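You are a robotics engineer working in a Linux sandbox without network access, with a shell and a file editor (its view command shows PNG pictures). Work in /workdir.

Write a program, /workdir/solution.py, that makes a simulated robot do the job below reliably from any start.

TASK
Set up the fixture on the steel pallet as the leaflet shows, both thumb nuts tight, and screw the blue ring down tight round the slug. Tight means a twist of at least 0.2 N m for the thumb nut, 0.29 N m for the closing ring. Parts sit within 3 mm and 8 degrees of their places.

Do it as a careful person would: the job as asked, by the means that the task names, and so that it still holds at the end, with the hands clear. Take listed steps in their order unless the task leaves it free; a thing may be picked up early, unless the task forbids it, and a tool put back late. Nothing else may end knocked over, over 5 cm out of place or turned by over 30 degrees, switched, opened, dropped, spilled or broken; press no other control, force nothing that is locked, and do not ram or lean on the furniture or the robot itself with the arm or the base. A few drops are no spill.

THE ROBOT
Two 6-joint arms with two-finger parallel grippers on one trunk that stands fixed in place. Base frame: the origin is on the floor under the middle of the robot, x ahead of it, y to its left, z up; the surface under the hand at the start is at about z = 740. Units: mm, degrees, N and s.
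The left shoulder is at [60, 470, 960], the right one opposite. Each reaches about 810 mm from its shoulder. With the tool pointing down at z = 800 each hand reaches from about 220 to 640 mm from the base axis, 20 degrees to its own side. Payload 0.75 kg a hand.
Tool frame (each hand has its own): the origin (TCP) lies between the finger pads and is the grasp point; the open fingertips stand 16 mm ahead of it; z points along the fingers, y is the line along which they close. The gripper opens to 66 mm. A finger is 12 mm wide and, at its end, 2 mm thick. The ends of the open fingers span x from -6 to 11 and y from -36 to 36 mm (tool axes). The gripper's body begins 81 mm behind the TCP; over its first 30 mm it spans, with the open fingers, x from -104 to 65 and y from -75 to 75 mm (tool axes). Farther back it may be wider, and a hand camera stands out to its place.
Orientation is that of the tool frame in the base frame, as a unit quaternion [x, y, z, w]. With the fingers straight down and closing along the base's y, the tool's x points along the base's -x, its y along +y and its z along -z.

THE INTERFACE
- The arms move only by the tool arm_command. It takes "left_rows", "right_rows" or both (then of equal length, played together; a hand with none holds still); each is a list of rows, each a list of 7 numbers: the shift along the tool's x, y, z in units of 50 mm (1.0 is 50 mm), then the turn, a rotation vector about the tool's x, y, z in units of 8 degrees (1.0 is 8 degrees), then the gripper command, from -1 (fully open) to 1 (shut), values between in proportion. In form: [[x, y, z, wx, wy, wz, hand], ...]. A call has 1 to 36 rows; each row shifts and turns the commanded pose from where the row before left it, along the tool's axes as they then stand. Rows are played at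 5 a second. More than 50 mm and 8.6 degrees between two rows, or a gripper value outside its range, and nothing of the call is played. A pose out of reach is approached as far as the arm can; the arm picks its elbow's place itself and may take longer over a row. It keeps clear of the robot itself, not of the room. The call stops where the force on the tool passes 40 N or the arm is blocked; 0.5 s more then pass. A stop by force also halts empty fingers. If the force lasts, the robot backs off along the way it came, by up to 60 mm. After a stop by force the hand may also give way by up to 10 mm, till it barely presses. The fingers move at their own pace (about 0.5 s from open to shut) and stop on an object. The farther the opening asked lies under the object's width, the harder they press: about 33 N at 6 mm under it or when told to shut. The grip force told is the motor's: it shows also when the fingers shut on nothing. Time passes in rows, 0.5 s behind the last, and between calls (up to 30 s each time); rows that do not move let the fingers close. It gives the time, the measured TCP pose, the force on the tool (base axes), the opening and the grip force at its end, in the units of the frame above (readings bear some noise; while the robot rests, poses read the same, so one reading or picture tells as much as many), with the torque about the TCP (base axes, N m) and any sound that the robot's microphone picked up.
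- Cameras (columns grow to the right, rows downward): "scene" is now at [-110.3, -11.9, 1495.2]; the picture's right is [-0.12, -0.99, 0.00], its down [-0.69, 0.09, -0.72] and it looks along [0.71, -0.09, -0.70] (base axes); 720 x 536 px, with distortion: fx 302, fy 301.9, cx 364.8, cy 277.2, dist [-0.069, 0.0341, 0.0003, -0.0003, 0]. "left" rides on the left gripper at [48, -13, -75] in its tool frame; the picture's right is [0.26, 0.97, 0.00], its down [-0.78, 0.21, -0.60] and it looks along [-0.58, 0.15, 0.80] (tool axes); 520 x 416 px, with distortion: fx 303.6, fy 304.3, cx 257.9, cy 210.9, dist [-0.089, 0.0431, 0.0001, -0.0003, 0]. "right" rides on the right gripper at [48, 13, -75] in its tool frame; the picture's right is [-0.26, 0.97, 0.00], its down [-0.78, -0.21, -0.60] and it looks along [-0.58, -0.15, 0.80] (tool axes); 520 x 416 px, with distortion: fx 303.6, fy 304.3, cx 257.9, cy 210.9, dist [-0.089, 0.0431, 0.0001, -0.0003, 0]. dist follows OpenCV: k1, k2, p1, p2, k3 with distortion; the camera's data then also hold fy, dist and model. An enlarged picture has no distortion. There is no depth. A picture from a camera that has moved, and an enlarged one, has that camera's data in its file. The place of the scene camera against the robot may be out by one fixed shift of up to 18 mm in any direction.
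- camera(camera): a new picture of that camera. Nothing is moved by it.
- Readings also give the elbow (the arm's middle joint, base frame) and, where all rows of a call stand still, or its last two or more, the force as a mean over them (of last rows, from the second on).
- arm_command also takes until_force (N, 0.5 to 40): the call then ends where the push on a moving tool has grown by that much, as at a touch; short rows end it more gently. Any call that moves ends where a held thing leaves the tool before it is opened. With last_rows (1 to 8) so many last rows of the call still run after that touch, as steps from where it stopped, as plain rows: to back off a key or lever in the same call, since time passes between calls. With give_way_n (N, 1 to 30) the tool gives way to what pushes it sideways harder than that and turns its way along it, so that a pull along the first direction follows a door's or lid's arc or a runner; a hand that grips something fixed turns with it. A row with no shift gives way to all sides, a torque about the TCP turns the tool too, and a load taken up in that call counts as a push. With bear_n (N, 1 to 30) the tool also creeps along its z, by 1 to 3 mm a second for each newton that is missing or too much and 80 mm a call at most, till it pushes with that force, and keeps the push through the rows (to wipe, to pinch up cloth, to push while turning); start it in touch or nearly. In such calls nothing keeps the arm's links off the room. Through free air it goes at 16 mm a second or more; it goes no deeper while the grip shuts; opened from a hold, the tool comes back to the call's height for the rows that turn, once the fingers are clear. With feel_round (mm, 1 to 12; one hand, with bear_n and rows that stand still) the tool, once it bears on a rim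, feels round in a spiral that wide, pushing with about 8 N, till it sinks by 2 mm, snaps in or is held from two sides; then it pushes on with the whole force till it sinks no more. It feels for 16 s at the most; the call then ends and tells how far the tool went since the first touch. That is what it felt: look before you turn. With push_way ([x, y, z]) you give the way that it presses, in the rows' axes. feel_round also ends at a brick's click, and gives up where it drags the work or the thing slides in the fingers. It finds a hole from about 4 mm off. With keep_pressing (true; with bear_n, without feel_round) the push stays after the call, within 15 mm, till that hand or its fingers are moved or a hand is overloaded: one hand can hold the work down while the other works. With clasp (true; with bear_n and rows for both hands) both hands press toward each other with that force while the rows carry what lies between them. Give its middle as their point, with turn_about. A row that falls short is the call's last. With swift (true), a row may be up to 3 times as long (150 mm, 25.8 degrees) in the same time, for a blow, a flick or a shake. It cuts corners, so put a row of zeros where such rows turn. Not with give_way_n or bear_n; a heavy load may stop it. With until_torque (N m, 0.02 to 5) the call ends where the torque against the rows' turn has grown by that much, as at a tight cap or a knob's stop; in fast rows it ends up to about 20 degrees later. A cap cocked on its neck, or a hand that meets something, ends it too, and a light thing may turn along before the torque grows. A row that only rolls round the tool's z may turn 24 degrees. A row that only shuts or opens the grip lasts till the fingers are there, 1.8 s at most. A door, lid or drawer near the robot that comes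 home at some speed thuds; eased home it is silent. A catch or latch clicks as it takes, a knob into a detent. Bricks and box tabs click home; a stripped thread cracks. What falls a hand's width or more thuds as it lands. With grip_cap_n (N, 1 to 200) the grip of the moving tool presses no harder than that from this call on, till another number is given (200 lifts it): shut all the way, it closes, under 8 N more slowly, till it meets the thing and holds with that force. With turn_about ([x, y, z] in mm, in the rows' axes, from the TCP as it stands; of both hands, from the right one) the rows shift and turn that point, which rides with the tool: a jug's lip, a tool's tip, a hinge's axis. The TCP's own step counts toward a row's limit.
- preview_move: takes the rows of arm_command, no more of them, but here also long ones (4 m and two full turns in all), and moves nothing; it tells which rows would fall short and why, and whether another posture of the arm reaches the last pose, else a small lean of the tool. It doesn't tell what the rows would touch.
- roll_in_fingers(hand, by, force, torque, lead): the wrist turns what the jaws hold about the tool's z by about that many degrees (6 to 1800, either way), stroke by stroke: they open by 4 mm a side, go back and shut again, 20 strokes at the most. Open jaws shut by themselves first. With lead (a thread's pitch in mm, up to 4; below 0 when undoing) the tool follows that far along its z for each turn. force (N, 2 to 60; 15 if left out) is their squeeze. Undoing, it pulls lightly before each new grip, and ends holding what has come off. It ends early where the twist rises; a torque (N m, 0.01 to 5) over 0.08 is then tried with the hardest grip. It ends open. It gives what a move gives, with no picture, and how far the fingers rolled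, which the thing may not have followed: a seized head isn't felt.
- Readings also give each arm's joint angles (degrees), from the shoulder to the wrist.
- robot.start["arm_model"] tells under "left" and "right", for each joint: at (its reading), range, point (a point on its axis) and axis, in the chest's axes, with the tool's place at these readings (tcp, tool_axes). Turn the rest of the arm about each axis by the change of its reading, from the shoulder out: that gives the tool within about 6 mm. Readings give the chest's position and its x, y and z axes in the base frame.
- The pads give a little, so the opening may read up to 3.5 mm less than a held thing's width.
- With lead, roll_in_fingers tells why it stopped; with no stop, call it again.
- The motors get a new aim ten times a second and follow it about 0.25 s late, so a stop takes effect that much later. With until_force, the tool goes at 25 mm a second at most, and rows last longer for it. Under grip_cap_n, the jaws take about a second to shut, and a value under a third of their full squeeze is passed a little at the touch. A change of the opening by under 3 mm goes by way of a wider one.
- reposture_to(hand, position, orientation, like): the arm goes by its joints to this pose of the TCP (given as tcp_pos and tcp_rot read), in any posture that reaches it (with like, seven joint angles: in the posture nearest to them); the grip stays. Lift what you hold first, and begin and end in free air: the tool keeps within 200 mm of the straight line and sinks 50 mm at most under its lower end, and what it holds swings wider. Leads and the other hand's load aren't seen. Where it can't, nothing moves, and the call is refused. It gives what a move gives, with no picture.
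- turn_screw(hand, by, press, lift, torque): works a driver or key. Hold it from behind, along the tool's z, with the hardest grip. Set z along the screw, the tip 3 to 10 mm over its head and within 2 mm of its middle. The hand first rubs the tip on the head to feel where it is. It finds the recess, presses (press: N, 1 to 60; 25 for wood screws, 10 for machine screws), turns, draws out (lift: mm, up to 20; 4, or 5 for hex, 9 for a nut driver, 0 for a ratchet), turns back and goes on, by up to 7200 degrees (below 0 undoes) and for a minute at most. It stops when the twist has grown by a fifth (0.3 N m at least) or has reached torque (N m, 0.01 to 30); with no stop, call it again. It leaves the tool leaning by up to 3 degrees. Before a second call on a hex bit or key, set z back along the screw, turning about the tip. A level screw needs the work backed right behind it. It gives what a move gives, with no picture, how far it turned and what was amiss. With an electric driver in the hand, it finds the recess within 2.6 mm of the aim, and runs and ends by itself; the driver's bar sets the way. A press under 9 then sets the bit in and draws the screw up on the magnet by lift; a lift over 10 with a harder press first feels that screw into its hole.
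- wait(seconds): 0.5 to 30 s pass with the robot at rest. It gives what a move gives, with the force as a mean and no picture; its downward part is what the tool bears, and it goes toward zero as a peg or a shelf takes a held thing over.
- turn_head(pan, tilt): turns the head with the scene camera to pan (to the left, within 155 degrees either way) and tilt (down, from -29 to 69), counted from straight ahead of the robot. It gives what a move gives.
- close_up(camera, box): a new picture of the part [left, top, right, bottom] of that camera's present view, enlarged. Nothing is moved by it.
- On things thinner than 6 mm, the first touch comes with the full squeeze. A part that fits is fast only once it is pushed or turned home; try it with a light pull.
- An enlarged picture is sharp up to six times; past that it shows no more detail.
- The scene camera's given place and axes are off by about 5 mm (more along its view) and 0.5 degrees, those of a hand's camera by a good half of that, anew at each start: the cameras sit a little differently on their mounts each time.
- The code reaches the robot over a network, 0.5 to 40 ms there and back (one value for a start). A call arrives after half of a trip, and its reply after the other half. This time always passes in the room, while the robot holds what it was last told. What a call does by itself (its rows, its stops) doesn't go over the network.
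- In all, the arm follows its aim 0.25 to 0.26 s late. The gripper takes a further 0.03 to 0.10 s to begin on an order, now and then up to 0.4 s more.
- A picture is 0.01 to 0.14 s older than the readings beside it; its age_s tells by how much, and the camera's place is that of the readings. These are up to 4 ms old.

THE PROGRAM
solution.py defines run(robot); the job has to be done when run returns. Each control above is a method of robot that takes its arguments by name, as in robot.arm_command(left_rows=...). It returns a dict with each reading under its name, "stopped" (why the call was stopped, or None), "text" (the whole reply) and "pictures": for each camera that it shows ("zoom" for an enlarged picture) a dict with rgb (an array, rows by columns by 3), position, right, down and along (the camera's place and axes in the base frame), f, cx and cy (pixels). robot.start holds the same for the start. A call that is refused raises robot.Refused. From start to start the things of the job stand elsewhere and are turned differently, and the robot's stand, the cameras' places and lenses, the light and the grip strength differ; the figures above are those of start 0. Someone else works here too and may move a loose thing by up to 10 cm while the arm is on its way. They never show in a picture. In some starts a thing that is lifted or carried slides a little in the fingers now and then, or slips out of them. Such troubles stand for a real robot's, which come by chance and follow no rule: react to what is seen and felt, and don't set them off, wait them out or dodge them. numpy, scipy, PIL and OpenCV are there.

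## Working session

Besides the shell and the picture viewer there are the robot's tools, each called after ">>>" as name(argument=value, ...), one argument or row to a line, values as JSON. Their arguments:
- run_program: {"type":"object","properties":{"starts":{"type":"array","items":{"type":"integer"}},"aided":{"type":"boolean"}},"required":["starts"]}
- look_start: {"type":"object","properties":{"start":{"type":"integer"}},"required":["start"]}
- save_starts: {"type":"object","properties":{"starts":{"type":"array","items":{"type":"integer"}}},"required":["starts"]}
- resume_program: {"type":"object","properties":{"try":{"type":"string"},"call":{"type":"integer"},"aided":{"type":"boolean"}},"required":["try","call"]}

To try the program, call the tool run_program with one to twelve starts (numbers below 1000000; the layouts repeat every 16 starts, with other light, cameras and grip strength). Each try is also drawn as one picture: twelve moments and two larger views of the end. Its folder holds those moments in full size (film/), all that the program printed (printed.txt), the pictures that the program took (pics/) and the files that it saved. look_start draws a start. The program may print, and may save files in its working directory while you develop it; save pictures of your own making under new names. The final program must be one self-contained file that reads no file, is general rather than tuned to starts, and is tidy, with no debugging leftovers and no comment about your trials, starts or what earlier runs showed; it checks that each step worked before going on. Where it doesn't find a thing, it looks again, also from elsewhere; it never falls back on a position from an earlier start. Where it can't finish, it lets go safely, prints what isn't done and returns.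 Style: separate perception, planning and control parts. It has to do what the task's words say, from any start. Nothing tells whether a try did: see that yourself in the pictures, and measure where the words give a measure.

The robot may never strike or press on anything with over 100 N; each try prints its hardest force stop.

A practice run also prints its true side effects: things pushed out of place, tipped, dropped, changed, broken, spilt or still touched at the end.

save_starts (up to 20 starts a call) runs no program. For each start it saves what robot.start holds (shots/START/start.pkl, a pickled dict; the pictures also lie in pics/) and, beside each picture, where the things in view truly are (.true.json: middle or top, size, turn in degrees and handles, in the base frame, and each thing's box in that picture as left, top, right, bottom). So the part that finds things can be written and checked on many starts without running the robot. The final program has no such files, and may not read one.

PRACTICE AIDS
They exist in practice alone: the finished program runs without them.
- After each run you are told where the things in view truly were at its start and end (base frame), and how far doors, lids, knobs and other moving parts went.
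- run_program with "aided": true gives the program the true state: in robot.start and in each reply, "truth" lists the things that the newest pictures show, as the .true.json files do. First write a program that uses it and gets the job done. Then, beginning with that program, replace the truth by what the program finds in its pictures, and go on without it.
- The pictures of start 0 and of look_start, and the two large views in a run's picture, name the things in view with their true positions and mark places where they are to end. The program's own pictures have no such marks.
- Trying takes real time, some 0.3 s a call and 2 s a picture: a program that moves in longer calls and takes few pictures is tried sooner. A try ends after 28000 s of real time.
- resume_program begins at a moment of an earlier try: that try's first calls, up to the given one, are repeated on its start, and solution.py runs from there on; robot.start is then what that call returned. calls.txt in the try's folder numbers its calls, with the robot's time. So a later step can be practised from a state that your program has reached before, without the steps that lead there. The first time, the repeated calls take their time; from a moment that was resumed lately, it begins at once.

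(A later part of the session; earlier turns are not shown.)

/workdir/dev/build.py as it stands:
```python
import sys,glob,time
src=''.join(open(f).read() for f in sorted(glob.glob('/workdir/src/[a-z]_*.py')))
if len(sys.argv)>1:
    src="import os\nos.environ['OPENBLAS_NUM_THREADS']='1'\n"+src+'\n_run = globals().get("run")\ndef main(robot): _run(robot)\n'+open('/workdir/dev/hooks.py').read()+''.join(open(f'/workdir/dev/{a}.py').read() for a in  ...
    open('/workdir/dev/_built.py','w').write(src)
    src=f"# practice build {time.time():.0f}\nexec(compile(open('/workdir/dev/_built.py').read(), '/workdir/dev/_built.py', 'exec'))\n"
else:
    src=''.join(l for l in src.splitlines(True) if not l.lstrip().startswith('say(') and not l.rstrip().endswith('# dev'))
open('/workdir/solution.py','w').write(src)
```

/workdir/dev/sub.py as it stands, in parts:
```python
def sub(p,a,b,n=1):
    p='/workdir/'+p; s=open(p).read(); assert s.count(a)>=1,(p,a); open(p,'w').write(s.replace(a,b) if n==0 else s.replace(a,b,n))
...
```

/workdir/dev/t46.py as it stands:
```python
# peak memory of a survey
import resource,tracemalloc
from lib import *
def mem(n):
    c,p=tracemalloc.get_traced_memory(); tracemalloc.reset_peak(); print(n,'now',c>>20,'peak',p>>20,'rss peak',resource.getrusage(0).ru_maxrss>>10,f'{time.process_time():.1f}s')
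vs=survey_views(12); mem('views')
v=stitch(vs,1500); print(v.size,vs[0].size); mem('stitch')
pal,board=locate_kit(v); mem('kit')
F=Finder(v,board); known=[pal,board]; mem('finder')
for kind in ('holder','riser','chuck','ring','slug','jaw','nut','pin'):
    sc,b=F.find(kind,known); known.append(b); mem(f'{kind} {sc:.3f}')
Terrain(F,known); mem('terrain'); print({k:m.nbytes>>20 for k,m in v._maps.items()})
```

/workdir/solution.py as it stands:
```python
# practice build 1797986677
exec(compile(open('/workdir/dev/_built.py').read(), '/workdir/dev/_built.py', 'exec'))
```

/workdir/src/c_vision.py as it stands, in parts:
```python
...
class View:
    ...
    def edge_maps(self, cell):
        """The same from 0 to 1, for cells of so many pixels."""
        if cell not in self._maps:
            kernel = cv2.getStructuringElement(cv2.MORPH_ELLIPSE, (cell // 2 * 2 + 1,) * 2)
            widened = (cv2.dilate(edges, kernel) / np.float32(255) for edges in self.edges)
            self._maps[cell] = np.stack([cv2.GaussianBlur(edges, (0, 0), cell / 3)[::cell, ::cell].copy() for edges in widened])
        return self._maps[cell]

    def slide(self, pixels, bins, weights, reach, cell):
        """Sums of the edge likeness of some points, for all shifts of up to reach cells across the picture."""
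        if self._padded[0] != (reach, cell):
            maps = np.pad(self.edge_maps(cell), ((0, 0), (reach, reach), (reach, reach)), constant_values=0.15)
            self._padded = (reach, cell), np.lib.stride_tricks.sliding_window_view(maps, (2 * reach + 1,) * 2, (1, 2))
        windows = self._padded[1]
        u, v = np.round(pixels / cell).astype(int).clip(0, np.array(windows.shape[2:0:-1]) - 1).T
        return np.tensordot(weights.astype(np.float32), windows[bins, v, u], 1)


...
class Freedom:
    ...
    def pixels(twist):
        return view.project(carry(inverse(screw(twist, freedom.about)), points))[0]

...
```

```bash
cd /workdir; cat > /tmp/ed.py <<'EOF'
import sys; sys.path.insert(0,'/workdir/dev')
from sub import *
sub('src/c_vision.py','''"""The same from 0 to 1, for cells of so many pixels."""''','''"""The same for cells of so many pixels."""''')
sub('src/c_vision.py',"""            widened = (cv2.dilate(edges, kernel) / np.float32(255) for edges in self.edges)
            self._maps[cell] = np.stack([cv2.GaussianBlur(edges, (0, 0), cell / 3)[::cell, ::cell].copy() for edges in widened])
""","""            self._maps[cell] = np.stack([cv2.GaussianBlur(cv2.dilate(edges, kernel), (0, 0), cell / 3)[::cell, ::cell]
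                                         for edges in self.edges])
""")
sub('src/c_vision.py',"constant_values=0.15)","constant_values=38)")
sub('src/c_vision.py',"np.tensordot(weights.astype(np.float32), windows[bins, v, u], 1)","np.tensordot(np.float32(weights / 255), np.float32(windows[bins, v, u]), 1)")
EOF
python3 /tmp/ed.py; cd dev; python3 t46.py | awk '{print $1,$2,$(NF-1),$NF}' | tr '\n' ';'; cat t36.py cmp.py
```

```text
views now 124 0.7s;[1807 905] [720 540];stitch now 249 1.5s;kit now 318 3.6s;finder now 318 3.7s;holder 0.942 319 4.2s;riser 0.866 319 9.4s;chuck 0.863 319 11.3s;ring 0.790 319 11.4s;slug 0.767 319 12.6s;jaw 0.840 319 13.4s;nut 0.766 319 13.6s;pin 0.754 319 14.5s;terrain now 319 14.6s;{4: 1, 3: 2};import os; os.environ['OPENBLAS_NUM_THREADS']='1'
from lib import *
TN = {'steel pallet':'pallet','dowel pin':'pin','riser plate':'riser','chuck body':'chuck','soft jaw':'jaw','slim aluminium slug':'slug','thumb nut':'nut','closing ring':'ring'}
# regression of the survey on saved surveys: t36.py part nparts pattern..
files=sorted(sum((glob.glob(f'/workdir/runs/{a}*/survey*_raw.jpg') for a in sys.argv[3:]),[]),key=lambda f:(f.split('/')[-2],int(f.split('survey')[-1].split('_')[0])))
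todo=[];last=None
for f in files:
    run=f.split('/')[-2]; n=int(f.split('survey')[-1].split('_')[0])
    tr=pickle.load(open(f.replace('_raw.jpg','.pkl'),'rb'))[4]
    key=(run,sorted({(t['name'],tuple(round(x/6) for x in t['centre'])) for t in tr}))
    if key!=last and tr: todo.append((run,n))
    last=key
for run,n in todo[int(sys.argv[1])::int(sys.argv[2])]:
    v,bs,tr=loadsurvey(run,n); w=World(None); w.bodies=[Body(k,p) for k,p,l in bs if not l and k!='holder']; w.pallet,w.board=w.bodies[:2]
    t0=time.time(); w.survey(v); T=list({(t['name'],tuple(round(x/6) for x in t['centre'])):t for t in tr}.values())
    ps=[t for t in T if t['name']=='steel pallet']
    if not ps: continue
    off=np.array(ps[-1]['centre'])-w.pallet.middle; out=[]
    for b in w.bodies:
        if b.loose:
            ts=[t for t in T if TN[t['name']]==b.kind]
            if not ts: out.append(f'{b.kind}?{b.seen:.2f}'); continue
            t=min(ts,key=lambda t:norm(t['centre']-b.middle-off)); e=b.middle+off-t['centre']; a=angle_between(b.axis,Z); da=min(abs(a-t['tilt']),abs(180-a-t['tilt']))
            if norm(e)>7 or da>12: out.append(f"{b.kind}{b.seen:.2f}{e.round()}t{a:.0f}/{t['tilt']}@{t['centre']}")
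    print(run,n,f'{time.time()-t0:.0f}s',*out,*(['missing',w.missing()] if w.missing() else []),flush=True)
import sys
def load(f): return {tuple(l.split()[:2]):(float(l.split()[2][:-1]),' '.join(l.split()[3:])) for l in open(f) if l[0]=='0'}
a,b=load(sys.argv[1]),load(sys.argv[2]); ks=[k for k in a if k in b]
print(len(ks),'time',sum(a[k][0] for k in ks),sum(b[k][0] for k in ks),'bad',sum(bool(a[k][1]) for k in ks),sum(bool(b[k][1]) for k in ks))
for k in ks:
    if a[k][1] or b[k][1]: print(*k,'|',a[k][1][:110],'=>',b[k][1][:130])
```

```bash
cd /workdir/dev; cut -c1-3 /tmp/r2.txt | sort | uniq -c; awk '{s+=$3} END{print s}' /tmp/r2.txt; P=$(cut -c1-3 /tmp/r2.txt | sort -u | tr '\n' ' '); (python3 t36.py 0 2 $P > /tmp/r3a.txt 2>&1 &); python3 t36.py 1 2 $P > /tmp/r3b.txt 2>&1; sleep 30; cat /tmp/r3a.txt /tmp/r3b.txt > /tmp/r3.txt; python3 cmp.py /tmp/r2.txt /tmp/r3.txt
```

```text
      7 024
     35 025
     17 026
     27 027
     53 030
1547
Still running in the background as job /tmp/bash_jobs.1000/8ac48f6b06a0 (pid 1408).
```

```bash
cd /workdir; python3 dev/sum.py 034_start11[2-8] 034_start12 | grep -v "tilts \[\]"
```

```text
== 034_start112
pin. pin. riser. chuck. nut. (right 0 305.0) T0.28 nut. (left 0 300.0) T0.31 jaw. jaw. slug. ring. (right 0 300.0) T0.55
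== 034_start114
pin. pin. riser. chuck [the chuck slipped out of the fingers] chuck> chuck [the chuck is not where it was] chuck. nut. (right 0 300.0) T0.32 nut nut nut. (left -10 130.0) T0.31 jaw. jaw. slug> slug. ring. (right 0 300.0) T0.53
== 034_start115
pin. pin.. riser. chuck. nut.. (left 0 300.0) T0.34 nut> nut. (left 0 305.0) T0.32 jaw.. jaw> jaw. slug. ring. (left 0 300.0) T0.67
== 034_start116
pin. pin. riser. chuck> [the chuck is not where it was] chuck> [the chuck is not where it was] [no hand can take the chuck] [no hand can take the chuck] [no hand can take the chuck] chuck> [the chuck is not where it was] [no hand can take the chuck] [no hand can take the chuck] [no hand can take the chuck] chuck> [the chuck is not where it was]
== 034_start117
pin. pin. riser. chuck. nut. (left 0 300.0) T0.36 nut nut. (left 0 300.0) T0.33 jaw> jaw. jaw> jaw. slug> slug. ring. (left 0 300.0) T0.44
== 034_start118
pin. pin. riser. chuck. nut. (right 0 300.0) T0.34 nut. (left 0 300.0) T0.32 jaw.. jaw. slug. ring. (right 0 300.0) T0.65
== 034_start120
pin. pin. riser> riser. chuck> chuck [the chuck is not where it was] chuck. nut. (right 0 305.0) T0.30 nut. (right 0 305.0) T0.32 jaw. jaw. slug> slug. ring. (right 0 305.0) T0.48
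== 034_start122
pin. pin. riser. chuck. nut. (right 0 305.0) T0.30 nut. (left 0 300.0) T0.32 jaw. jaw. slug. ring> ring. (left -15 120.0) T0.47
== 034_start125
pin. pin. riser. chuck. nut.. (left 0 300.0) T0.34 nut> nut> nut. (left 0 305.0) T0.35 jaw> jaw. jaw> jaw. slug. ring. (left 0 300.0) T0.56
== 034_start126
pin. pin. riser. chuck. nut. (right 0 300.0) T0.30 nut> nut nut. (left 0 300.0) T0.34 jaw> jaw. jaw> jaw. slug. ring. (left 0 300.0) T0.63
== 034_start129
pin. pin. riser. chuck. nut [the nut is not where it was] nut. (right 0 300.0) T0.33 nut. (left 0 300.0) T0.33 jaw. jaw. slug> slug [the slug is not where it was] slug. ring. (left -15 130.0) T0.51
```

```bash
cd /workdir; for r in 114 120 129; do echo == $r; grep -B4 -A3 SETBACK runs/034_start$r/log.txt | cut -c1-200; done
```

```text
== 114
PLAN chuck left cost 2.53 lean -35 depth 7 seat True [590.15 214.69 775.97] [-0. -0.  1.] [455.61 -52.49 794.  ] [-0.  0.  1.]
   look16 c120 t175 l d [-0.3 -1.3 -0.6 -0.  -0.2 -0.1] q0.83 chuck0.85![ 3 -1 -1]t0/0 0.3s
   look17 c123 t180 l d [-0.   0.1 -0.   0.  -0.  -0. ] q0.82 chuck0.83![ 3 -1 -1]t0/0 0.2s
   CALL 128 arm_command {} | t: 190.6 / left joints allow a turn about the tool's z of: [260.0, -80.0] / stopped in row 7 (left hand): the held thing left the tool; the commanded pose is now the measu
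SETBACK the chuck slipped out of the fingers
SURVEY2 c137 4s pallet0.90 holder0.97 ring0.74 slug0.81![-3  0  0]t90/90 jaw0.85 nut0.72 nut0.56![-20   6  18]t47/45 chuck0.82![ 2 -1 -1]t0/0 jaw0.80 missing []
PLAN chuck left cost 2.65 lean -10 depth 7 seat False [590.88 212.62 775.9 ] [ 0. -0.  1.] [365.08   9.04 758.  ] [ 0. -0.  1.]
   look18 c140 t231 l d [-0.4  0.3  0.5  0.1  0.   0. ] q0.84 chuck0.86![ 3 -1 -1]t0/0 0.2s
   look19 c143 t234 l d [-0.   0.   0.1  0.   0.   0. ] q0.83 chuck0.86![ 3 -1 -1]t0/0 0.1s
   look20 c149 t245 l d [ 0.8  1.8 -0.4  0.4  0.1  0.1] q0.74 chuck0.87 hold [ 0.   0.1  0.   0.3 -0.1 -0.1] 1.5s
PLAN chuck right cost 0.11 lean -5 depth 7 seat True [365.19   9.64 775.9 ] [-0.  0.  1.] [455.7  -52.43 794.  ] [-0.  0.  1.]
   look21 c159 t268 r d [ 0.3 -0.  -0.2 -0.  -0.1  0. ] q0.51 chuck0.24![-4 42 -1]t0/0 0.7s
SETBACK the chuck is not where it was
SURVEY3 c167 4s pallet0.90 holder0.97 ring0.74 slug0.81![-3  0  0]t91/90 nut0.72![-3  1  0]t0/0 nut0.56![-20   6  18]t47/45 chuck0.90 jaw0.86 jaw0.79 missing []
PLAN chuck right cost 0.11 lean -5 depth 7 seat True [369.69 -31.72 775.9 ] [-0.  0.  1.] [455.65 -52.33 794.  ] [-0.  0.  1.]
   look22 c170 t290 r d [-0.6 -0.3 -0.  -0.   0.   0.2] q0.84 chuck0.87 1.1s
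== 120
   look20 c132 t239 l d [-0.1 -0.  -0.3 -0.   0.   0. ] q0.86 chuck0.85 0.5s
   look21 c142 t258 l d [-1.4  1.3 -3.1  0.4  0.3 -0.1] q0.80 chuck0.81 hold [-0.4  0.2  0.5 -0.3 -1.7 -0.2] 1.4s
PLAN chuck right cost 0.00 lean 0 depth 7 seat True [356.65 -89.62 775.9 ] [ 0. -0.  1.] [447.66 -88.79 794.  ] [-0. -0.  1.]
   look22 c151 t280 r d [-1.   0.2 -0.1 -0.   0.2  0.1] q0.60 chuck0.22![12 68 -1]t0/0 0.7s
SETBACK the chuck is not where it was
SURVEY2 c159 9s pallet0.93 holder0.93 ring0.73 jaw0.79 nut0.78 nut0.78 chuck0.89 slug0.88 jaw0.71 missing []
PLAN chuck right cost 0.00 lean 0 depth 7 seat True [ 344.34 -158.23  775.9 ] [-0.  0.  1.] [447.49 -88.78 794.  ] [-0. -0.  1.]
   look23 c162 t308 r d [ 0.1 -0.1 -0.4  0.  -0.1  0.1] q0.82 chuck0.84 1.8s
== 129
   gauge -0.2 [ 0.46 -0.2 ] 0.1 0.82
CHECKPOINT nut 133
PLAN nut right cost 0.10 lean 0 depth 6.5 seat True [ 330.82 -218.72  766.54] [0. 0. 1.] [452.72 -60.65 806.  ] [-0.  0.  1.]
   look21 c137 t233 r d [-0.6  0.1 -0.4 -0.  -0.   0. ] q0.61 nut0.14![-79 -48   0]t0/0 0.8s
SETBACK the nut is not where it was
SURVEY2 c145 4s pallet0.90 holder0.97 ring0.75 slug0.70 jaw0.84 jaw0.79 nut0.77 nut0.80 missing []
PLAN nut right cost 0.10 lean 0 depth 6.5 seat True [ 493.02 -197.31  766.5 ] [ 0. -0.  1.] [452.66 -60.63 806.  ] [-0.  0.  1.]
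   look22 c148 t267 r d [ 0.4  2.2 -0.4 -0.3 -0.4  0.1] q0.79 jaw0.89 nut0.74 1.1s
--
   look57 c458 t868 r d [-0.3 -0.3 -0.9 -0.1  0.1  0. ] q0.82 slug0.91![ 0 -2 -1]t90/90 0.4s
   look58 c466 t880 r d [ 0.1  1.1 -0.1  0.  -0.   0.1] q0.87 slug0.78 hold [-0.2  0.   0.2 -0.  -0.1 -0.2] 0.6s
PLAN slug right cost 4.12 lean -48 depth 7 seat True [ 362.94 -239.43  770.5 ] [0.86 0.51 0.  ] [451.74   1.57 806.  ] [-0.  0.  1.]
   look59 c476 t896 r d [ 1.2  1.7  2.8  0.2 -0.4 -0.1] q0.58 slug0.40![ 3 -2 -2]t90/90 0.5s
SETBACK the slug is not where it was
SURVEY3 c484 7s pallet0.90 holder0.97 ring0.75 slug0.83![ 2 -1 -1]t89/90 missing []
PLAN slug right cost 5.66 lean -48 depth 7 seat True [ 362.37 -237.74  770.93] [0.86 0.51 0.02] [451.62   1.63 806.  ] [-0.  0.  1.]
   look60 c488 t926 r d [-1.  -1.7 -2.3 -0.1  0.5 -0. ] q0.72 slug0.73![ 2 -1 -1]t90/90 0.7s
```

```bash
cd /workdir/dev; pgrep -f t36.py; cat /tmp/r3a.txt /tmp/r3b.txt > /tmp/r3.txt; python3 cmp.py /tmp/r2.txt /tmp/r3.txt | cut -c1-230
```

```text
1420
139 time 1547.0 1419.0 bad 20 20
025_start32 6 | missing ['jaw'] => missing ['jaw']
030_start65 5 | jaw0.92[ 7. -4. 5.]t85/90@[477.0, -159.0, 766.0] => jaw0.92[ 7. -4. 5.]t85/90@[477.0, -159.0, 766.0]
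024_start18 2 | nut0.54[-17. 7. 18.]t48/45@[622.0, -308.0, 751.0] => nut0.54[-17. 7. 18.]t48/45@[622.0, -308.0, 751.0]
025_start36 6 | missing ['ring'] => missing ['ring']
025_start36 8 | missing ['ring'] => missing ['ring']
025_start36 10 | missing ['ring'] => missing ['ring']
025_start36 12 | missing ['ring'] => missing ['ring']
025_start36 14 | missing ['ring'] => missing ['ring']
025_start36 16 | missing ['ring'] => missing ['ring']
025_start36 18 | missing ['ring'] => missing ['ring']
026_start40 2 | pin0.56[-12. 1. 15.]t0/0@[450.0, -62.0, 784.0] => pin0.56[-12. 1. 15.]t0/0@[450.0, -62.0, 784.0]
027_start52 3 | missing ['ring'] => missing ['ring']
027_start52 5 | missing ['ring'] => missing ['ring']
027_start52 7 | missing ['ring'] => missing ['ring']
027_start52 9 | missing ['ring'] => missing ['ring']
027_start52 11 | missing ['ring'] => missing ['ring']
027_start52 13 | missing ['ring'] => missing ['ring']
027_start52 15 | missing ['ring'] => missing ['ring']
027_start52 17 | missing ['ring'] => missing ['ring']
027_start52 19 | missing ['ring'] => missing ['ring']
```

```bash
cd /workdir; pkill -f t36.py; python3 dev/build.py -
```

```text
(no output)
```

>>> run_program(
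  starts=[116,108,130,132,135,136,141,142,148,144],
  aided=true,
)

```text
start 116: the program ran to its end; ended at 1178 s after 743 calls; force stops 0; side effects: none; picture: runs/035_start116/film.png
truly, at the start (base frame, mm): dowel pin middle [412.0, 249.0, 778.0], turned 80.0 degrees; dowel pin middle [333.0, 281.0, 778.0], turned 109.0 degrees; riser plate middle [507.0, 227.0, 765.0], turned -84.0 degrees; chuck body middle [635.0, 161.0, 768.0], turned 94.0 degrees; soft jaw middle [450.0, -85.0, 777.0], turned -90.0 degrees; soft jaw middle [450.0, -160.0, 777.0], turned -90.0 degrees; slim aluminium slug middle [397.0, 165.0, 787.0], turned -135.0 degrees; thumb nut middle [605.0, -49.0, 766.0], turned 146.0 degrees; thumb nut middle [446.0, -240.0, 748.0], turned -163.0 degrees; closing ring middle [529.0, -202.0, 773.0], turned -160.0 degrees; steel pallet middle [450.0, 50.0, 792.0], turned -90.0 degrees; fixture kit board middle [460.0, 50.0, 759.0], turned -90.0 degrees; knurled collet nut middle [540.0, 430.0, 752.0], turned 90.0 degrees; white banded end mill middle [559.0, 499.0, 781.0], turned -90.0 degrees; knurled collet nut middle [606.0, 430.0, 752.0], turned 90.0 degrees
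truly, at the end (base frame, mm): dowel pin middle [450.0, 88.0, 784.0], turned 19.0 degrees; dowel pin middle [449.0, 12.0, 784.0], turned 52.0 degrees; riser plate middle [449.0, 50.0, 787.0], turned -90.0 degrees; chuck body middle [450.0, 50.0, 812.0], turned 89.0 degrees; soft jaw middle [459.0, 50.0, 825.0], turned -91.0 degrees; slim aluminium slug middle [450.0, 50.0, 835.0], turned -133.0 degrees; thumb nut middle [450.0, 113.0, 814.0], turned 154.0 degrees; thumb nut middle [449.0, -11.0, 814.0], turned 102.0 degrees; closing ring middle [450.0, 50.0, 833.0], turned -173.0 degrees; white banded end mill middle [559.0, 499.0, 781.0], turned -90.0 degrees; knurled collet nut middle [540.0, 430.0, 752.0], turned 90.0 degrees; yellow collet middle [559.0, 551.0, 760.0], turned -90.0 degrees; yellow banded spot drill middle [607.0, 499.0, 781.0], turned -90.0 degrees; blue collet middle [607.0, 551.0, 760.0], turned -90.0 degrees; knurled collet nut middle [606.0, 430.0, 752.0], turned 90.0 degrees; red banded ball mill middle [655.0, 499.0, 781.0], turned -90.0 degrees
Trying again, because the chuck body is not where it was put.
A thumb nut bears a twist of 0.31 N m.
A thumb nut bears a twist of 0.34 N m.
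The ring bears a twist of 0.46 N m.
The fixture is set up, and both nuts and the ring are tight.
real 2182 cpu 146

start 108: the program ran to its end; ended at 784 s after 546 calls; force stops 0; side effects: none; picture: runs/035_start108/film.png
truly, at the start (base frame, mm): dowel pin middle [331.0, -130.0, 778.0], turned -25.0 degrees; dowel pin middle [491.0, -65.0, 778.0], turned -136.0 degrees; riser plate middle [348.0, 244.0, 759.0], turned 18.0 degrees; chuck body middle [541.0, 44.0, 776.0], turned -179.0 degrees; soft jaw middle [400.0, -185.0, 777.0], turned -90.0 degrees; soft jaw middle [400.0, -260.0, 777.0], turned -90.0 degrees; slim aluminium slug middle [444.0, -262.0, 787.0], turned 9.0 degrees; thumb nut middle [548.0, -303.0, 766.0], turned -1.0 degrees; thumb nut middle [358.0, -273.0, 766.0], turned -159.0 degrees; closing ring middle [553.0, -99.0, 773.0], turned -121.0 degrees; steel pallet middle [400.0, -50.0, 792.0], turned -90.0 degrees; fixture kit board middle [410.0, -50.0, 759.0], turned -90.0 degrees; fixture leaflet middle [730.0, 75.0, 873.0], turned -90.0 degrees; knurled collet nut middle [490.0, 330.0, 752.0], turned 90.0 degrees; knurled collet nut middle [556.0, 330.0, 752.0], turned 90.0 degrees
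truly, at the end (base frame, mm): dowel pin middle [400.0, -12.0, 784.0], turned 18.0 degrees; dowel pin middle [400.0, -88.0, 784.0], turned -93.0 degrees; riser plate middle [400.0, -51.0, 787.0], turned 90.0 degrees; chuck body middle [400.0, -51.0, 812.0], turned 90.0 degrees; soft jaw middle [390.0, -50.0, 825.0], turned 91.0 degrees; soft jaw middle [410.0, -50.0, 825.0], turned -91.0 degrees; slim aluminium slug middle [401.0, -50.0, 835.0], turned 24.0 degrees; thumb nut middle [400.0, -112.0, 814.0], turned -4.0 degrees; thumb nut middle [400.0, 12.0, 814.0], turned 76.0 degrees; closing ring middle [400.0, -51.0, 833.0], turned -135.0 degrees; white banded end mill middle [509.0, 399.0, 781.0], turned -90.0 degrees; yellow collet middle [509.0, 451.0, 760.0], turned -90.0 degrees; yellow banded spot drill middle [557.0, 399.0, 781.0], turned -90.0 degrees; blue collet middle [557.0, 451.0, 760.0], turned -90.0 degrees; knurled collet nut middle [490.0, 330.0, 752.0], turned 90.0 degrees; red banded ball mill middle [605.0, 399.0, 781.0], turned -90.0 degrees
A thumb nut bears a twist of 0.30 N m.
A thumb nut bears a twist of 0.35 N m.
The ring bears a twist of 0.49 N m.
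The fixture is set up, and both nuts and the ring are tight.
real 1434 cpu 116

start 130: the program ran to its end; ended at 1164 s after 730 calls; force stops 0; side effects: none; picture: runs/035_start130/film.png
truly, at the start (base frame, mm): dowel pin middle [347.0, -24.0, 778.0], turned 150.0 degrees; dowel pin middle [380.0, -202.0, 778.0], turned 134.0 degrees; riser plate middle [450.0, 164.0, 765.0], turned -78.0 degrees; chuck body middle [582.0, 219.0, 776.0], turned 178.0 degrees; soft jaw middle [450.0, -185.0, 777.0], turned -90.0 degrees; soft jaw middle [450.0, -260.0, 777.0], turned -90.0 degrees; slim aluminium slug middle [411.0, -353.0, 752.0], turned 0.0 degrees; thumb nut middle [333.0, -337.0, 748.0], turned -134.0 degrees; thumb nut middle [622.0, -308.0, 751.0], turned -49.0 degrees; closing ring middle [315.0, -172.0, 773.0], turned -107.0 degrees; steel pallet middle [450.0, -50.0, 792.0], turned -90.0 degrees; fixture kit board middle [460.0, -50.0, 759.0], turned -90.0 degrees
truly, at the end (base frame, mm): dowel pin middle [449.0, -89.0, 784.0], turned -176.0 degrees; dowel pin middle [450.0, -13.0, 784.0], turned 166.0 degrees; riser plate middle [450.0, -52.0, 787.0], turned -90.0 degrees; chuck body middle [450.0, -52.0, 812.0], turned 89.0 degrees; soft jaw middle [460.0, -51.0, 825.0], turned -89.0 degrees; slim aluminium slug middle [450.0, -51.0, 835.0], turned 161.0 degrees; thumb nut middle [448.0, -113.0, 814.0], turned -114.0 degrees; thumb nut middle [450.0, 11.0, 814.0], turned 98.0 degrees; closing ring middle [450.0, -52.0, 833.0], turned -136.0 degrees; white banded end mill middle [559.0, 399.0, 781.0], turned -90.0 degrees; yellow collet middle [559.0, 451.0, 760.0], turned -90.0 degrees; knurled collet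 nut middle [540.0, 330.0, 752.0], turned 90.0 degrees; yellow banded spot drill middle [607.0, 399.0, 781.0], turned -90.0 degrees; blue collet middle [607.0, 451.0, 760.0], turned -90.0 degrees; knurled collet nut middle [606.0, 330.0, 752.0], turned 90.0 degrees; red banded ball mill middle [655.0, 399.0, 781.0], turned -90.0 degrees
Trying again, because the riser slipped out of the fingers.
Trying again, because the nut is not where it was.
A thumb nut bears a twist of 0.32 N m.
A thumb nut bears a twist of 0.31 N m.
The ring bears a twist of 0.54 N m.
The fixture is set up, and both nuts and the ring are tight.
real 2209 cpu 169

start 132: the program ran to its end; ended at 1131 s after 700 calls; force stops 0; side effects: none; picture: runs/035_start132/film.png
truly, at the start (base frame, mm): dowel pin middle [412.0, 249.0, 778.0], turned 80.0 degrees; dowel pin middle [333.0, 281.0, 778.0], turned 109.0 degrees; riser plate middle [507.0, 227.0, 765.0], turned -84.0 degrees; chuck body middle [635.0, 161.0, 768.0], turned 94.0 degrees; soft jaw middle [450.0, -85.0, 777.0], turned -90.0 degrees; soft jaw middle [450.0, -160.0, 777.0], turned -90.0 degrees; slim aluminium slug middle [397.0, 165.0, 787.0], turned -135.0 degrees; thumb nut middle [605.0, -49.0, 766.0], turned 146.0 degrees; thumb nut middle [446.0, -240.0, 748.0], turned -163.0 degrees; closing ring middle [529.0, -202.0, 773.0], turned -160.0 degrees; steel pallet middle [450.0, 50.0, 792.0], turned -90.0 degrees; fixture kit board middle [460.0, 50.0, 759.0], turned -90.0 degrees; knurled collet nut middle [540.0, 430.0, 752.0], turned 90.0 degrees; white banded end mill middle [559.0, 499.0, 781.0], turned -90.0 degrees; knurled collet nut middle [606.0, 430.0, 752.0], turned 90.0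 degrees; yellow banded spot drill middle [607.0, 499.0, 781.0], turned -90.0 degrees
truly, at the end (base frame, mm): dowel pin middle [449.0, 88.0, 784.0], turned 20.0 degrees; dowel pin middle [449.0, 13.0, 784.0], turned 50.0 degrees; riser plate middle [449.0, 51.0, 787.0], turned -90.0 degrees; chuck body middle [449.0, 51.0, 812.0], turned 90.0 degrees; slim aluminium slug middle [449.0, 50.0, 835.0], turned -133.0 degrees; thumb nut middle [449.0, 113.0, 814.0], turned 141.0 degrees; thumb nut middle [449.0, -11.0, 814.0], turned 117.0 degrees; closing ring middle [449.0, 51.0, 833.0], turned -131.0 degrees; white banded end mill middle [559.0, 499.0, 781.0], turned -90.0 degrees; knurled collet nut middle [540.0, 430.0, 752.0], turned 90.0 degrees; yellow collet middle [559.0, 551.0, 760.0], turned -90.0 degrees; yellow banded spot drill middle [607.0, 499.0, 781.0], turned -90.0 degrees; blue collet middle [607.0, 551.0, 760.0], turned -90.0 degrees; knurled collet nut middle [606.0, 430.0, 752.0], turned 90.0 degrees; red banded ball mill middle [655.0, 499.0, 781.0], turned -90.0 degrees; red collet middle [655.0, 551.0, 760.0], turned -90.0 degrees
A thumb nut bears a twist of 0.31 N m.
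A thumb nut bears a twist of 0.34 N m.
The ring bears a twist of 0.49 N m.
The fixture is set up, and both nuts and the ring are tight.
real 2074 cpu 151

start 135: the program ran to its end; ended at 820 s after 580 calls; force stops 0; side effects: none; picture: runs/035_start135/film.png
truly, at the start (base frame, mm): dowel pin middle [289.0, 209.0, 778.0], turned -47.0 degrees; dowel pin middle [288.0, 171.0, 778.0], turned -62.0 degrees; riser plate middle [403.0, 250.0, 760.0], turned 79.0 degrees; chuck body middle [508.0, 73.0, 776.0], turned 93.0 degrees; soft jaw middle [400.0, -185.0, 777.0], turned -90.0 degrees; soft jaw middle [400.0, -260.0, 777.0], turned -90.0 degrees; slim aluminium slug middle [466.0, -270.0, 787.0], turned 25.0 degrees; thumb nut middle [511.0, -337.0, 748.0], turned -120.0 degrees; thumb nut middle [585.0, -286.0, 748.0], turned 55.0 degrees; closing ring middle [572.0, -193.0, 768.0], turned 120.0 degrees; steel pallet middle [400.0, -50.0, 792.0], turned -90.0 degrees; fixture kit board middle [410.0, -50.0, 759.0], turned -90.0 degrees; knurled collet nut middle [490.0, 330.0, 752.0], turned 90.0 degrees; knurled collet nut middle [556.0, 330.0, 752.0], turned 90.0 degrees; fixture leaflet middle [741.0, 59.0, 873.0], turned -91.0 degrees; white banded end mill middle [509.0, 399.0, 781.0], turned -90.0 degrees
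truly, at the end (base frame, mm): dowel pin middle [400.0, -13.0, 784.0], turned -91.0 degrees; dowel pin middle [400.0, -89.0, 784.0], turned 57.0 degrees; riser plate middle [400.0, -51.0, 787.0], turned -90.0 degrees; chuck body middle [400.0, -51.0, 812.0], turned 90.0 degrees; soft jaw middle [390.0, -51.0, 825.0], turned 91.0 degrees; soft jaw middle [410.0, -51.0, 825.0], turned -91.0 degrees; slim aluminium slug middle [400.0, -50.0, 835.0], turned 41.0 degrees; thumb nut middle [400.0, 12.0, 814.0], turned -168.0 degrees; thumb nut middle [399.0, -112.0, 814.0], turned 62.0 degrees; closing ring middle [400.0, -51.0, 833.0], turned 123.0 degrees; white banded end mill middle [509.0, 399.0, 781.0], turned -90.0 degrees; yellow collet middle [509.0, 451.0, 760.0], turned -90.0 degrees; yellow banded spot drill middle [557.0, 399.0, 781.0], turned -90.0 degrees; knurled collet nut middle [490.0, 330.0, 752.0], turned 90.0 degrees; blue collet middle [557.0, 451.0, 760.0], turned -90.0 degrees; red banded ball mill middle [605.0, 399.0, 781.0], turned -90.0 degrees
A thumb nut bears a twist of 0.30 N m.
A thumb nut bears a twist of 0.27 N m.
The ring bears a twist of 0.60 N m.
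The fixture is set up, and both nuts and the ring are tight.
real 1492 cpu 118

start 136: the program ran to its end; ended at 880 s after 607 calls; force stops 0; side effects: none; picture: runs/035_start136/film.png
truly, at the start (base frame, mm): dowel pin middle [365.0, -55.0, 778.0], turned -90.0 degrees; dowel pin middle [567.0, -119.0, 778.0], turned -92.0 degrees; riser plate middle [380.0, 180.0, 760.0], turned -180.0 degrees; chuck body middle [619.0, 98.0, 774.0], turned 104.0 degrees; soft jaw middle [450.0, -235.0, 777.0], turned -90.0 degrees; soft jaw middle [450.0, -310.0, 777.0], turned -90.0 degrees; slim aluminium slug middle [262.0, -270.0, 752.0], turned -90.0 degrees; thumb nut middle [434.0, 43.0, 766.0], turned 103.0 degrees; thumb nut middle [532.0, -172.0, 766.0], turned -19.0 degrees; closing ring middle [400.0, -275.0, 773.0], turned 180.0 degrees; steel pallet middle [450.0, -100.0, 792.0], turned -90.0 degrees; fixture kit board middle [460.0, -100.0, 759.0], turned -90.0 degrees; knurled collet nut middle [540.0, 280.0, 752.0], turned 90.0 degrees; knurled collet nut middle [606.0, 280.0, 752.0], turned 90.0 degrees; white banded end mill middle [559.0, 349.0, 781.0], turned -90.0 degrees; yellow banded spot drill middle [607.0, 349.0, 781.0], turned -90.0 degrees
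truly, at the end (base frame, mm): dowel pin middle [450.0, -62.0, 784.0], turned -57.0 degrees; dowel pin middle [450.0, -138.0, 784.0], turned -33.0 degrees; riser plate middle [450.0, -100.0, 787.0], turned 90.0 degrees; chuck body middle [450.0, -100.0, 812.0], turned 90.0 degrees; soft jaw middle [460.0, -100.0, 825.0], turned -92.0 degrees; slim aluminium slug middle [451.0, -99.0, 835.0], turned -81.0 degrees; thumb nut middle [450.0, -39.0, 814.0], turned 78.0 degrees; thumb nut middle [449.0, -163.0, 814.0], turned -37.0 degrees; closing ring middle [450.0, -100.0, 833.0], turned -178.0 degrees; white banded end mill middle [559.0, 349.0, 781.0], turned -90.0 degrees; yellow collet middle [559.0, 401.0, 760.0], turned -90.0 degrees; yellow banded spot drill middle [607.0, 349.0, 781.0], turned -90.0 degrees; blue collet middle [607.0, 401.0, 760.0], turned -90.0 degrees; knurled collet nut middle [540.0, 280.0, 752.0], turned 90.0 degrees; red collet middle [655.0, 401.0, 760.0], turned -90.0 degrees; red banded ball mill middle [655.0, 349.0, 781.0], turned -90.0 degrees
A thumb nut bears a twist of 0.33 N m.
A thumb nut bears a twist of 0.34 N m.
The ring bears a twist of 0.51 N m.
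The fixture is set up, and both nuts and the ring are tight.
real 1612 cpu 161

start 141: the program ran to its end; ended at 965 s after 660 calls; force stops 0; side effects: none; picture: runs/035_start141/film.png
truly, at the start (base frame, mm): dowel pin middle [289.0, 188.0, 778.0], turned -116.0 degrees; dowel pin middle [322.0, 50.0, 778.0], turned 175.0 degrees; riser plate middle [395.0, 235.0, 765.0], turned -90.0 degrees; chuck body middle [510.0, 288.0, 776.0], turned 51.0 degrees; soft jaw middle [400.0, -85.0, 777.0], turned -90.0 degrees; soft jaw middle [400.0, -160.0, 777.0], turned -90.0 degrees; slim aluminium slug middle [475.0, -146.0, 787.0], turned -75.0 degrees; thumb nut middle [573.0, 63.0, 751.0], turned 36.0 degrees; thumb nut middle [536.0, -39.0, 766.0], turned 35.0 degrees; closing ring middle [263.0, -225.0, 765.0], turned 102.0 degrees; steel pallet middle [400.0, 50.0, 792.0], turned -90.0 degrees; fixture kit board middle [410.0, 50.0, 759.0], turned -90.0 degrees; knurled collet nut middle [490.0, 430.0, 752.0], turned 90.0 degrees; knurled collet nut middle [556.0, 430.0, 752.0], turned 90.0 degrees; white banded end mill middle [509.0, 499.0, 781.0], turned -90.0 degrees; yellow banded spot drill middle [557.0, 499.0, 781.0], turned -90.0 degrees
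truly, at the end (base frame, mm): dowel pin middle [400.0, 13.0, 784.0], turned -161.0 degrees; dowel pin middle [400.0, 89.0, 784.0], turned 146.0 degrees; riser plate middle [401.0, 50.0, 787.0], turned -90.0 degrees; chuck body middle [400.0, 50.0, 812.0], turned 90.0 degrees; slim aluminium slug middle [401.0, 51.0, 835.0], turned -49.0 degrees; thumb nut middle [400.0, 113.0, 814.0], turned -162.0 degrees; thumb nut middle [400.0, -11.0, 814.0], turned 29.0 degrees; closing ring middle [401.0, 50.0, 833.0], turned -136.0 degrees; white banded end mill middle [509.0, 499.0, 781.0], turned -90.0 degrees; knurled collet nut middle [490.0, 430.0, 752.0], turned 90.0 degrees; yellow collet middle [509.0, 551.0, 760.0], turned -90.0 degrees; yellow banded spot drill middle [557.0, 499.0, 781.0], turned -90.0 degrees; knurled collet nut middle [556.0, 430.0, 752.0], turned 90.0 degrees; blue collet middle [557.0, 551.0, 760.0], turned -90.0 degrees; red banded ball mill middle [605.0, 499.0, 781.0], turned -90.0 degrees; red collet middle [605.0, 551.0, 760.0], turned -90.0 degrees
Trying again, because the riser is not where it was.
A thumb nut bears a twist of 0.35 N m.
A thumb nut bears a twist of 0.32 N m.
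The ring bears a twist of 0.45 N m.
The fixture is set up, and both nuts and the ring are tight.
real 1778 cpu 174

start 142: the program ran to its end; ended at 1063 s after 661 calls; force stops 0; side effects: none; picture: runs/035_start142/film.png
truly, at the start (base frame, mm): dowel pin middle [470.0, 215.0, 778.0], turned -169.0 degrees; dowel pin middle [511.0, 215.0, 778.0], turned -15.0 degrees; riser plate middle [495.0, 315.0, 765.0], turned -27.0 degrees; chuck body middle [541.0, 16.0, 776.0], turned -97.0 degrees; soft jaw middle [400.0, -85.0, 777.0], turned -90.0 degrees; soft jaw middle [400.0, -160.0, 777.0], turned -90.0 degrees; slim aluminium slug middle [550.0, 171.0, 787.0], turned 94.0 degrees; thumb nut middle [417.0, -262.0, 748.0], turned -85.0 degrees; thumb nut middle [352.0, -160.0, 766.0], turned 86.0 degrees; closing ring middle [528.0, -173.0, 773.0], turned 92.0 degrees; steel pallet middle [400.0, 50.0, 792.0], turned -90.0 degrees; fixture kit board middle [410.0, 50.0, 759.0], turned -90.0 degrees; knurled collet nut middle [490.0, 430.0, 752.0], turned 90.0 degrees; knurled collet nut middle [556.0, 430.0, 752.0], turned 90.0 degrees; white banded end mill middle [509.0, 499.0, 781.0], turned -90.0 degrees; fixture leaflet middle [705.0, 132.0, 873.0], turned -88.0 degrees
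truly, at the end (base frame, mm): dowel pin middle [399.0, 12.0, 784.0], turned 128.0 degrees; dowel pin middle [400.0, 88.0, 784.0], turned -79.0 degrees; riser plate middle [400.0, 50.0, 787.0], turned -90.0 degrees; chuck body middle [400.0, 50.0, 812.0], turned -90.0 degrees; slim aluminium slug middle [400.0, 49.0, 835.0], turned 64.0 degrees; thumb nut middle [399.0, 112.0, 814.0], turned 160.0 degrees; thumb nut middle [399.0, -12.0, 814.0], turned 97.0 degrees; closing ring middle [400.0, 50.0, 833.0], turned 104.0 degrees; white banded end mill middle [509.0, 499.0, 781.0], turned -90.0 degrees; knurled collet nut middle [490.0, 430.0, 752.0], turned 90.0 degrees; yellow collet middle [509.0, 551.0, 760.0], turned -90.0 degrees; yellow banded spot drill middle [557.0, 499.0, 781.0], turned -90.0 degrees; blue collet middle [557.0, 551.0, 760.0], turned -90.0 degrees; knurled collet nut middle [556.0, 430.0, 752.0], turned 90.0 degrees; red banded ball mill middle [605.0, 499.0, 781.0], turned -90.0 degrees; red collet middle [605.0, 551.0, 760.0], turned -90.0 degrees
A thumb nut bears a twist of 0.33 N m.
A thumb nut bears a twist of 0.36 N m.
The ring bears a twist of 0.55 N m.
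The fixture is set up, and both nuts and the ring are tight.
real 2049 cpu 272

start 148: the program ran to its end; ended at 1109 s after 684 calls; force stops 0; side effects: none; picture: runs/035_start148/film.png
truly, at the start (base frame, mm): dowel pin middle [412.0, 249.0, 778.0], turned 80.0 degrees; dowel pin middle [333.0, 281.0, 778.0], turned 109.0 degrees; riser plate middle [507.0, 227.0, 765.0], turned -84.0 degrees; chuck body middle [635.0, 161.0, 768.0], turned 94.0 degrees; soft jaw middle [450.0, -85.0, 777.0], turned -90.0 degrees; soft jaw middle [450.0, -160.0, 777.0], turned -90.0 degrees; slim aluminium slug middle [397.0, 165.0, 787.0], turned -135.0 degrees; thumb nut middle [605.0, -49.0, 766.0], turned 146.0 degrees; thumb nut middle [446.0, -240.0, 748.0], turned -163.0 degrees; closing ring middle [529.0, -202.0, 773.0], turned -160.0 degrees; steel pallet middle [450.0, 50.0, 792.0], turned -90.0 degrees; fixture kit board middle [460.0, 50.0, 759.0], turned -90.0 degrees
truly, at the end (base frame, mm): dowel pin middle [450.0, 89.0, 784.0], turned 19.0 degrees; dowel pin middle [450.0, 13.0, 784.0], turned 50.0 degrees; riser plate middle [450.0, 51.0, 787.0], turned -90.0 degrees; chuck body middle [450.0, 51.0, 812.0], turned 90.0 degrees; soft jaw middle [460.0, 51.0, 825.0], turned -89.0 degrees; soft jaw middle [440.0, 51.0, 825.0], turned 89.0 degrees; slim aluminium slug middle [450.0, 50.0, 835.0], turned -134.0 degrees; thumb nut middle [450.0, 113.0, 814.0], turned 141.0 degrees; thumb nut middle [450.0, -11.0, 814.0], turned 131.0 degrees; closing ring middle [450.0, 51.0, 833.0], turned -145.0 degrees; white banded end mill middle [559.0, 499.0, 781.0], turned -90.0 degrees; knurled collet nut middle [540.0, 430.0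, 752.0], turned 90.0 degrees; yellow collet middle [559.0, 551.0, 760.0], turned -90.0 degrees; yellow banded spot drill middle [607.0, 499.0, 781.0], turned -90.0 degrees; knurled collet nut middle [606.0, 430.0, 752.0], turned 90.0 degrees; blue collet middle [607.0, 551.0, 760.0], turned -90.0 degrees
A thumb nut bears a twist of 0.31 N m.
A thumb nut bears a twist of 0.37 N m.
The ring bears a twist of 0.52 N m.
The fixture is set up, and both nuts and the ring are tight.
real 2176 cpu 137

start 144: the program ran to its end; ended at 788 s after 524 calls; force stops 0; side effects: none; picture: runs/035_start144/film.png
truly, at the start (base frame, mm): dowel pin middle [330.0, -83.0, 778.0], turned 179.0 degrees; dowel pin middle [284.0, 174.0, 778.0], turned 12.0 degrees; riser plate middle [395.0, 135.0, 765.0], turned -90.0 degrees; chuck body middle [541.0, 228.0, 775.0], turned -93.0 degrees; soft jaw middle [400.0, -185.0, 777.0], turned -90.0 degrees; soft jaw middle [400.0, -260.0, 777.0], turned -90.0 degrees; slim aluminium slug middle [534.0, -77.0, 787.0], turned 17.0 degrees; thumb nut middle [533.0, -345.0, 748.0], turned 95.0 degrees; thumb nut middle [487.0, -65.0, 766.0], turned 14.0 degrees; closing ring middle [445.0, -339.0, 765.0], turned 173.0 degrees; steel pallet middle [400.0, -50.0, 792.0], turned -90.0 degrees; fixture kit board middle [410.0, -50.0, 759.0], turned -90.0 degrees; knurled collet nut middle [490.0, 330.0, 752.0], turned 90.0 degrees; knurled collet nut middle [556.0, 330.0, 752.0], turned 90.0 degrees; white banded end mill middle [509.0, 399.0, 781.0], turned -90.0 degrees
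truly, at the end (base frame, mm): dowel pin middle [400.0, -89.0, 784.0], turned -146.0 degrees; dowel pin middle [400.0, -13.0, 784.0], turned -79.0 degrees; riser plate middle [401.0, -51.0, 787.0], turned 90.0 degrees; chuck body middle [401.0, -51.0, 812.0], turned 90.0 degrees; soft jaw middle [391.0, -50.0, 825.0], turned 89.0 degrees; soft jaw middle [411.0, -50.0, 825.0], turned -90.0 degrees; slim aluminium slug middle [400.0, -51.0, 835.0], turned 17.0 degrees; thumb nut middle [400.0, -112.0, 814.0], turned 45.0 degrees; thumb nut middle [400.0, 12.0, 814.0], turned -6.0 degrees; closing ring middle [401.0, -51.0, 833.0], turned -164.0 degrees; white banded end mill middle [509.0, 399.0, 781.0], turned -90.0 degrees; yellow collet middle [509.0, 451.0, 760.0], turned -90.0 degrees; yellow banded spot drill middle [557.0, 399.0, 781.0], turned -90.0 degrees; knurled collet nut middle [490.0, 330.0, 752.0], turned 90.0 degrees; blue collet middle [557.0, 451.0, 760.0], turned -90.0 degrees; red banded ball mill middle [605.0, 399.0, 781.0], turned -90.0 degrees
A thumb nut bears a twist of 0.34 N m.
A thumb nut bears a twist of 0.36 N m.
The ring bears a twist of 0.66 N m.
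The fixture is set up, and both nuts and the ring are tight.
real 1448 cpu 126
```

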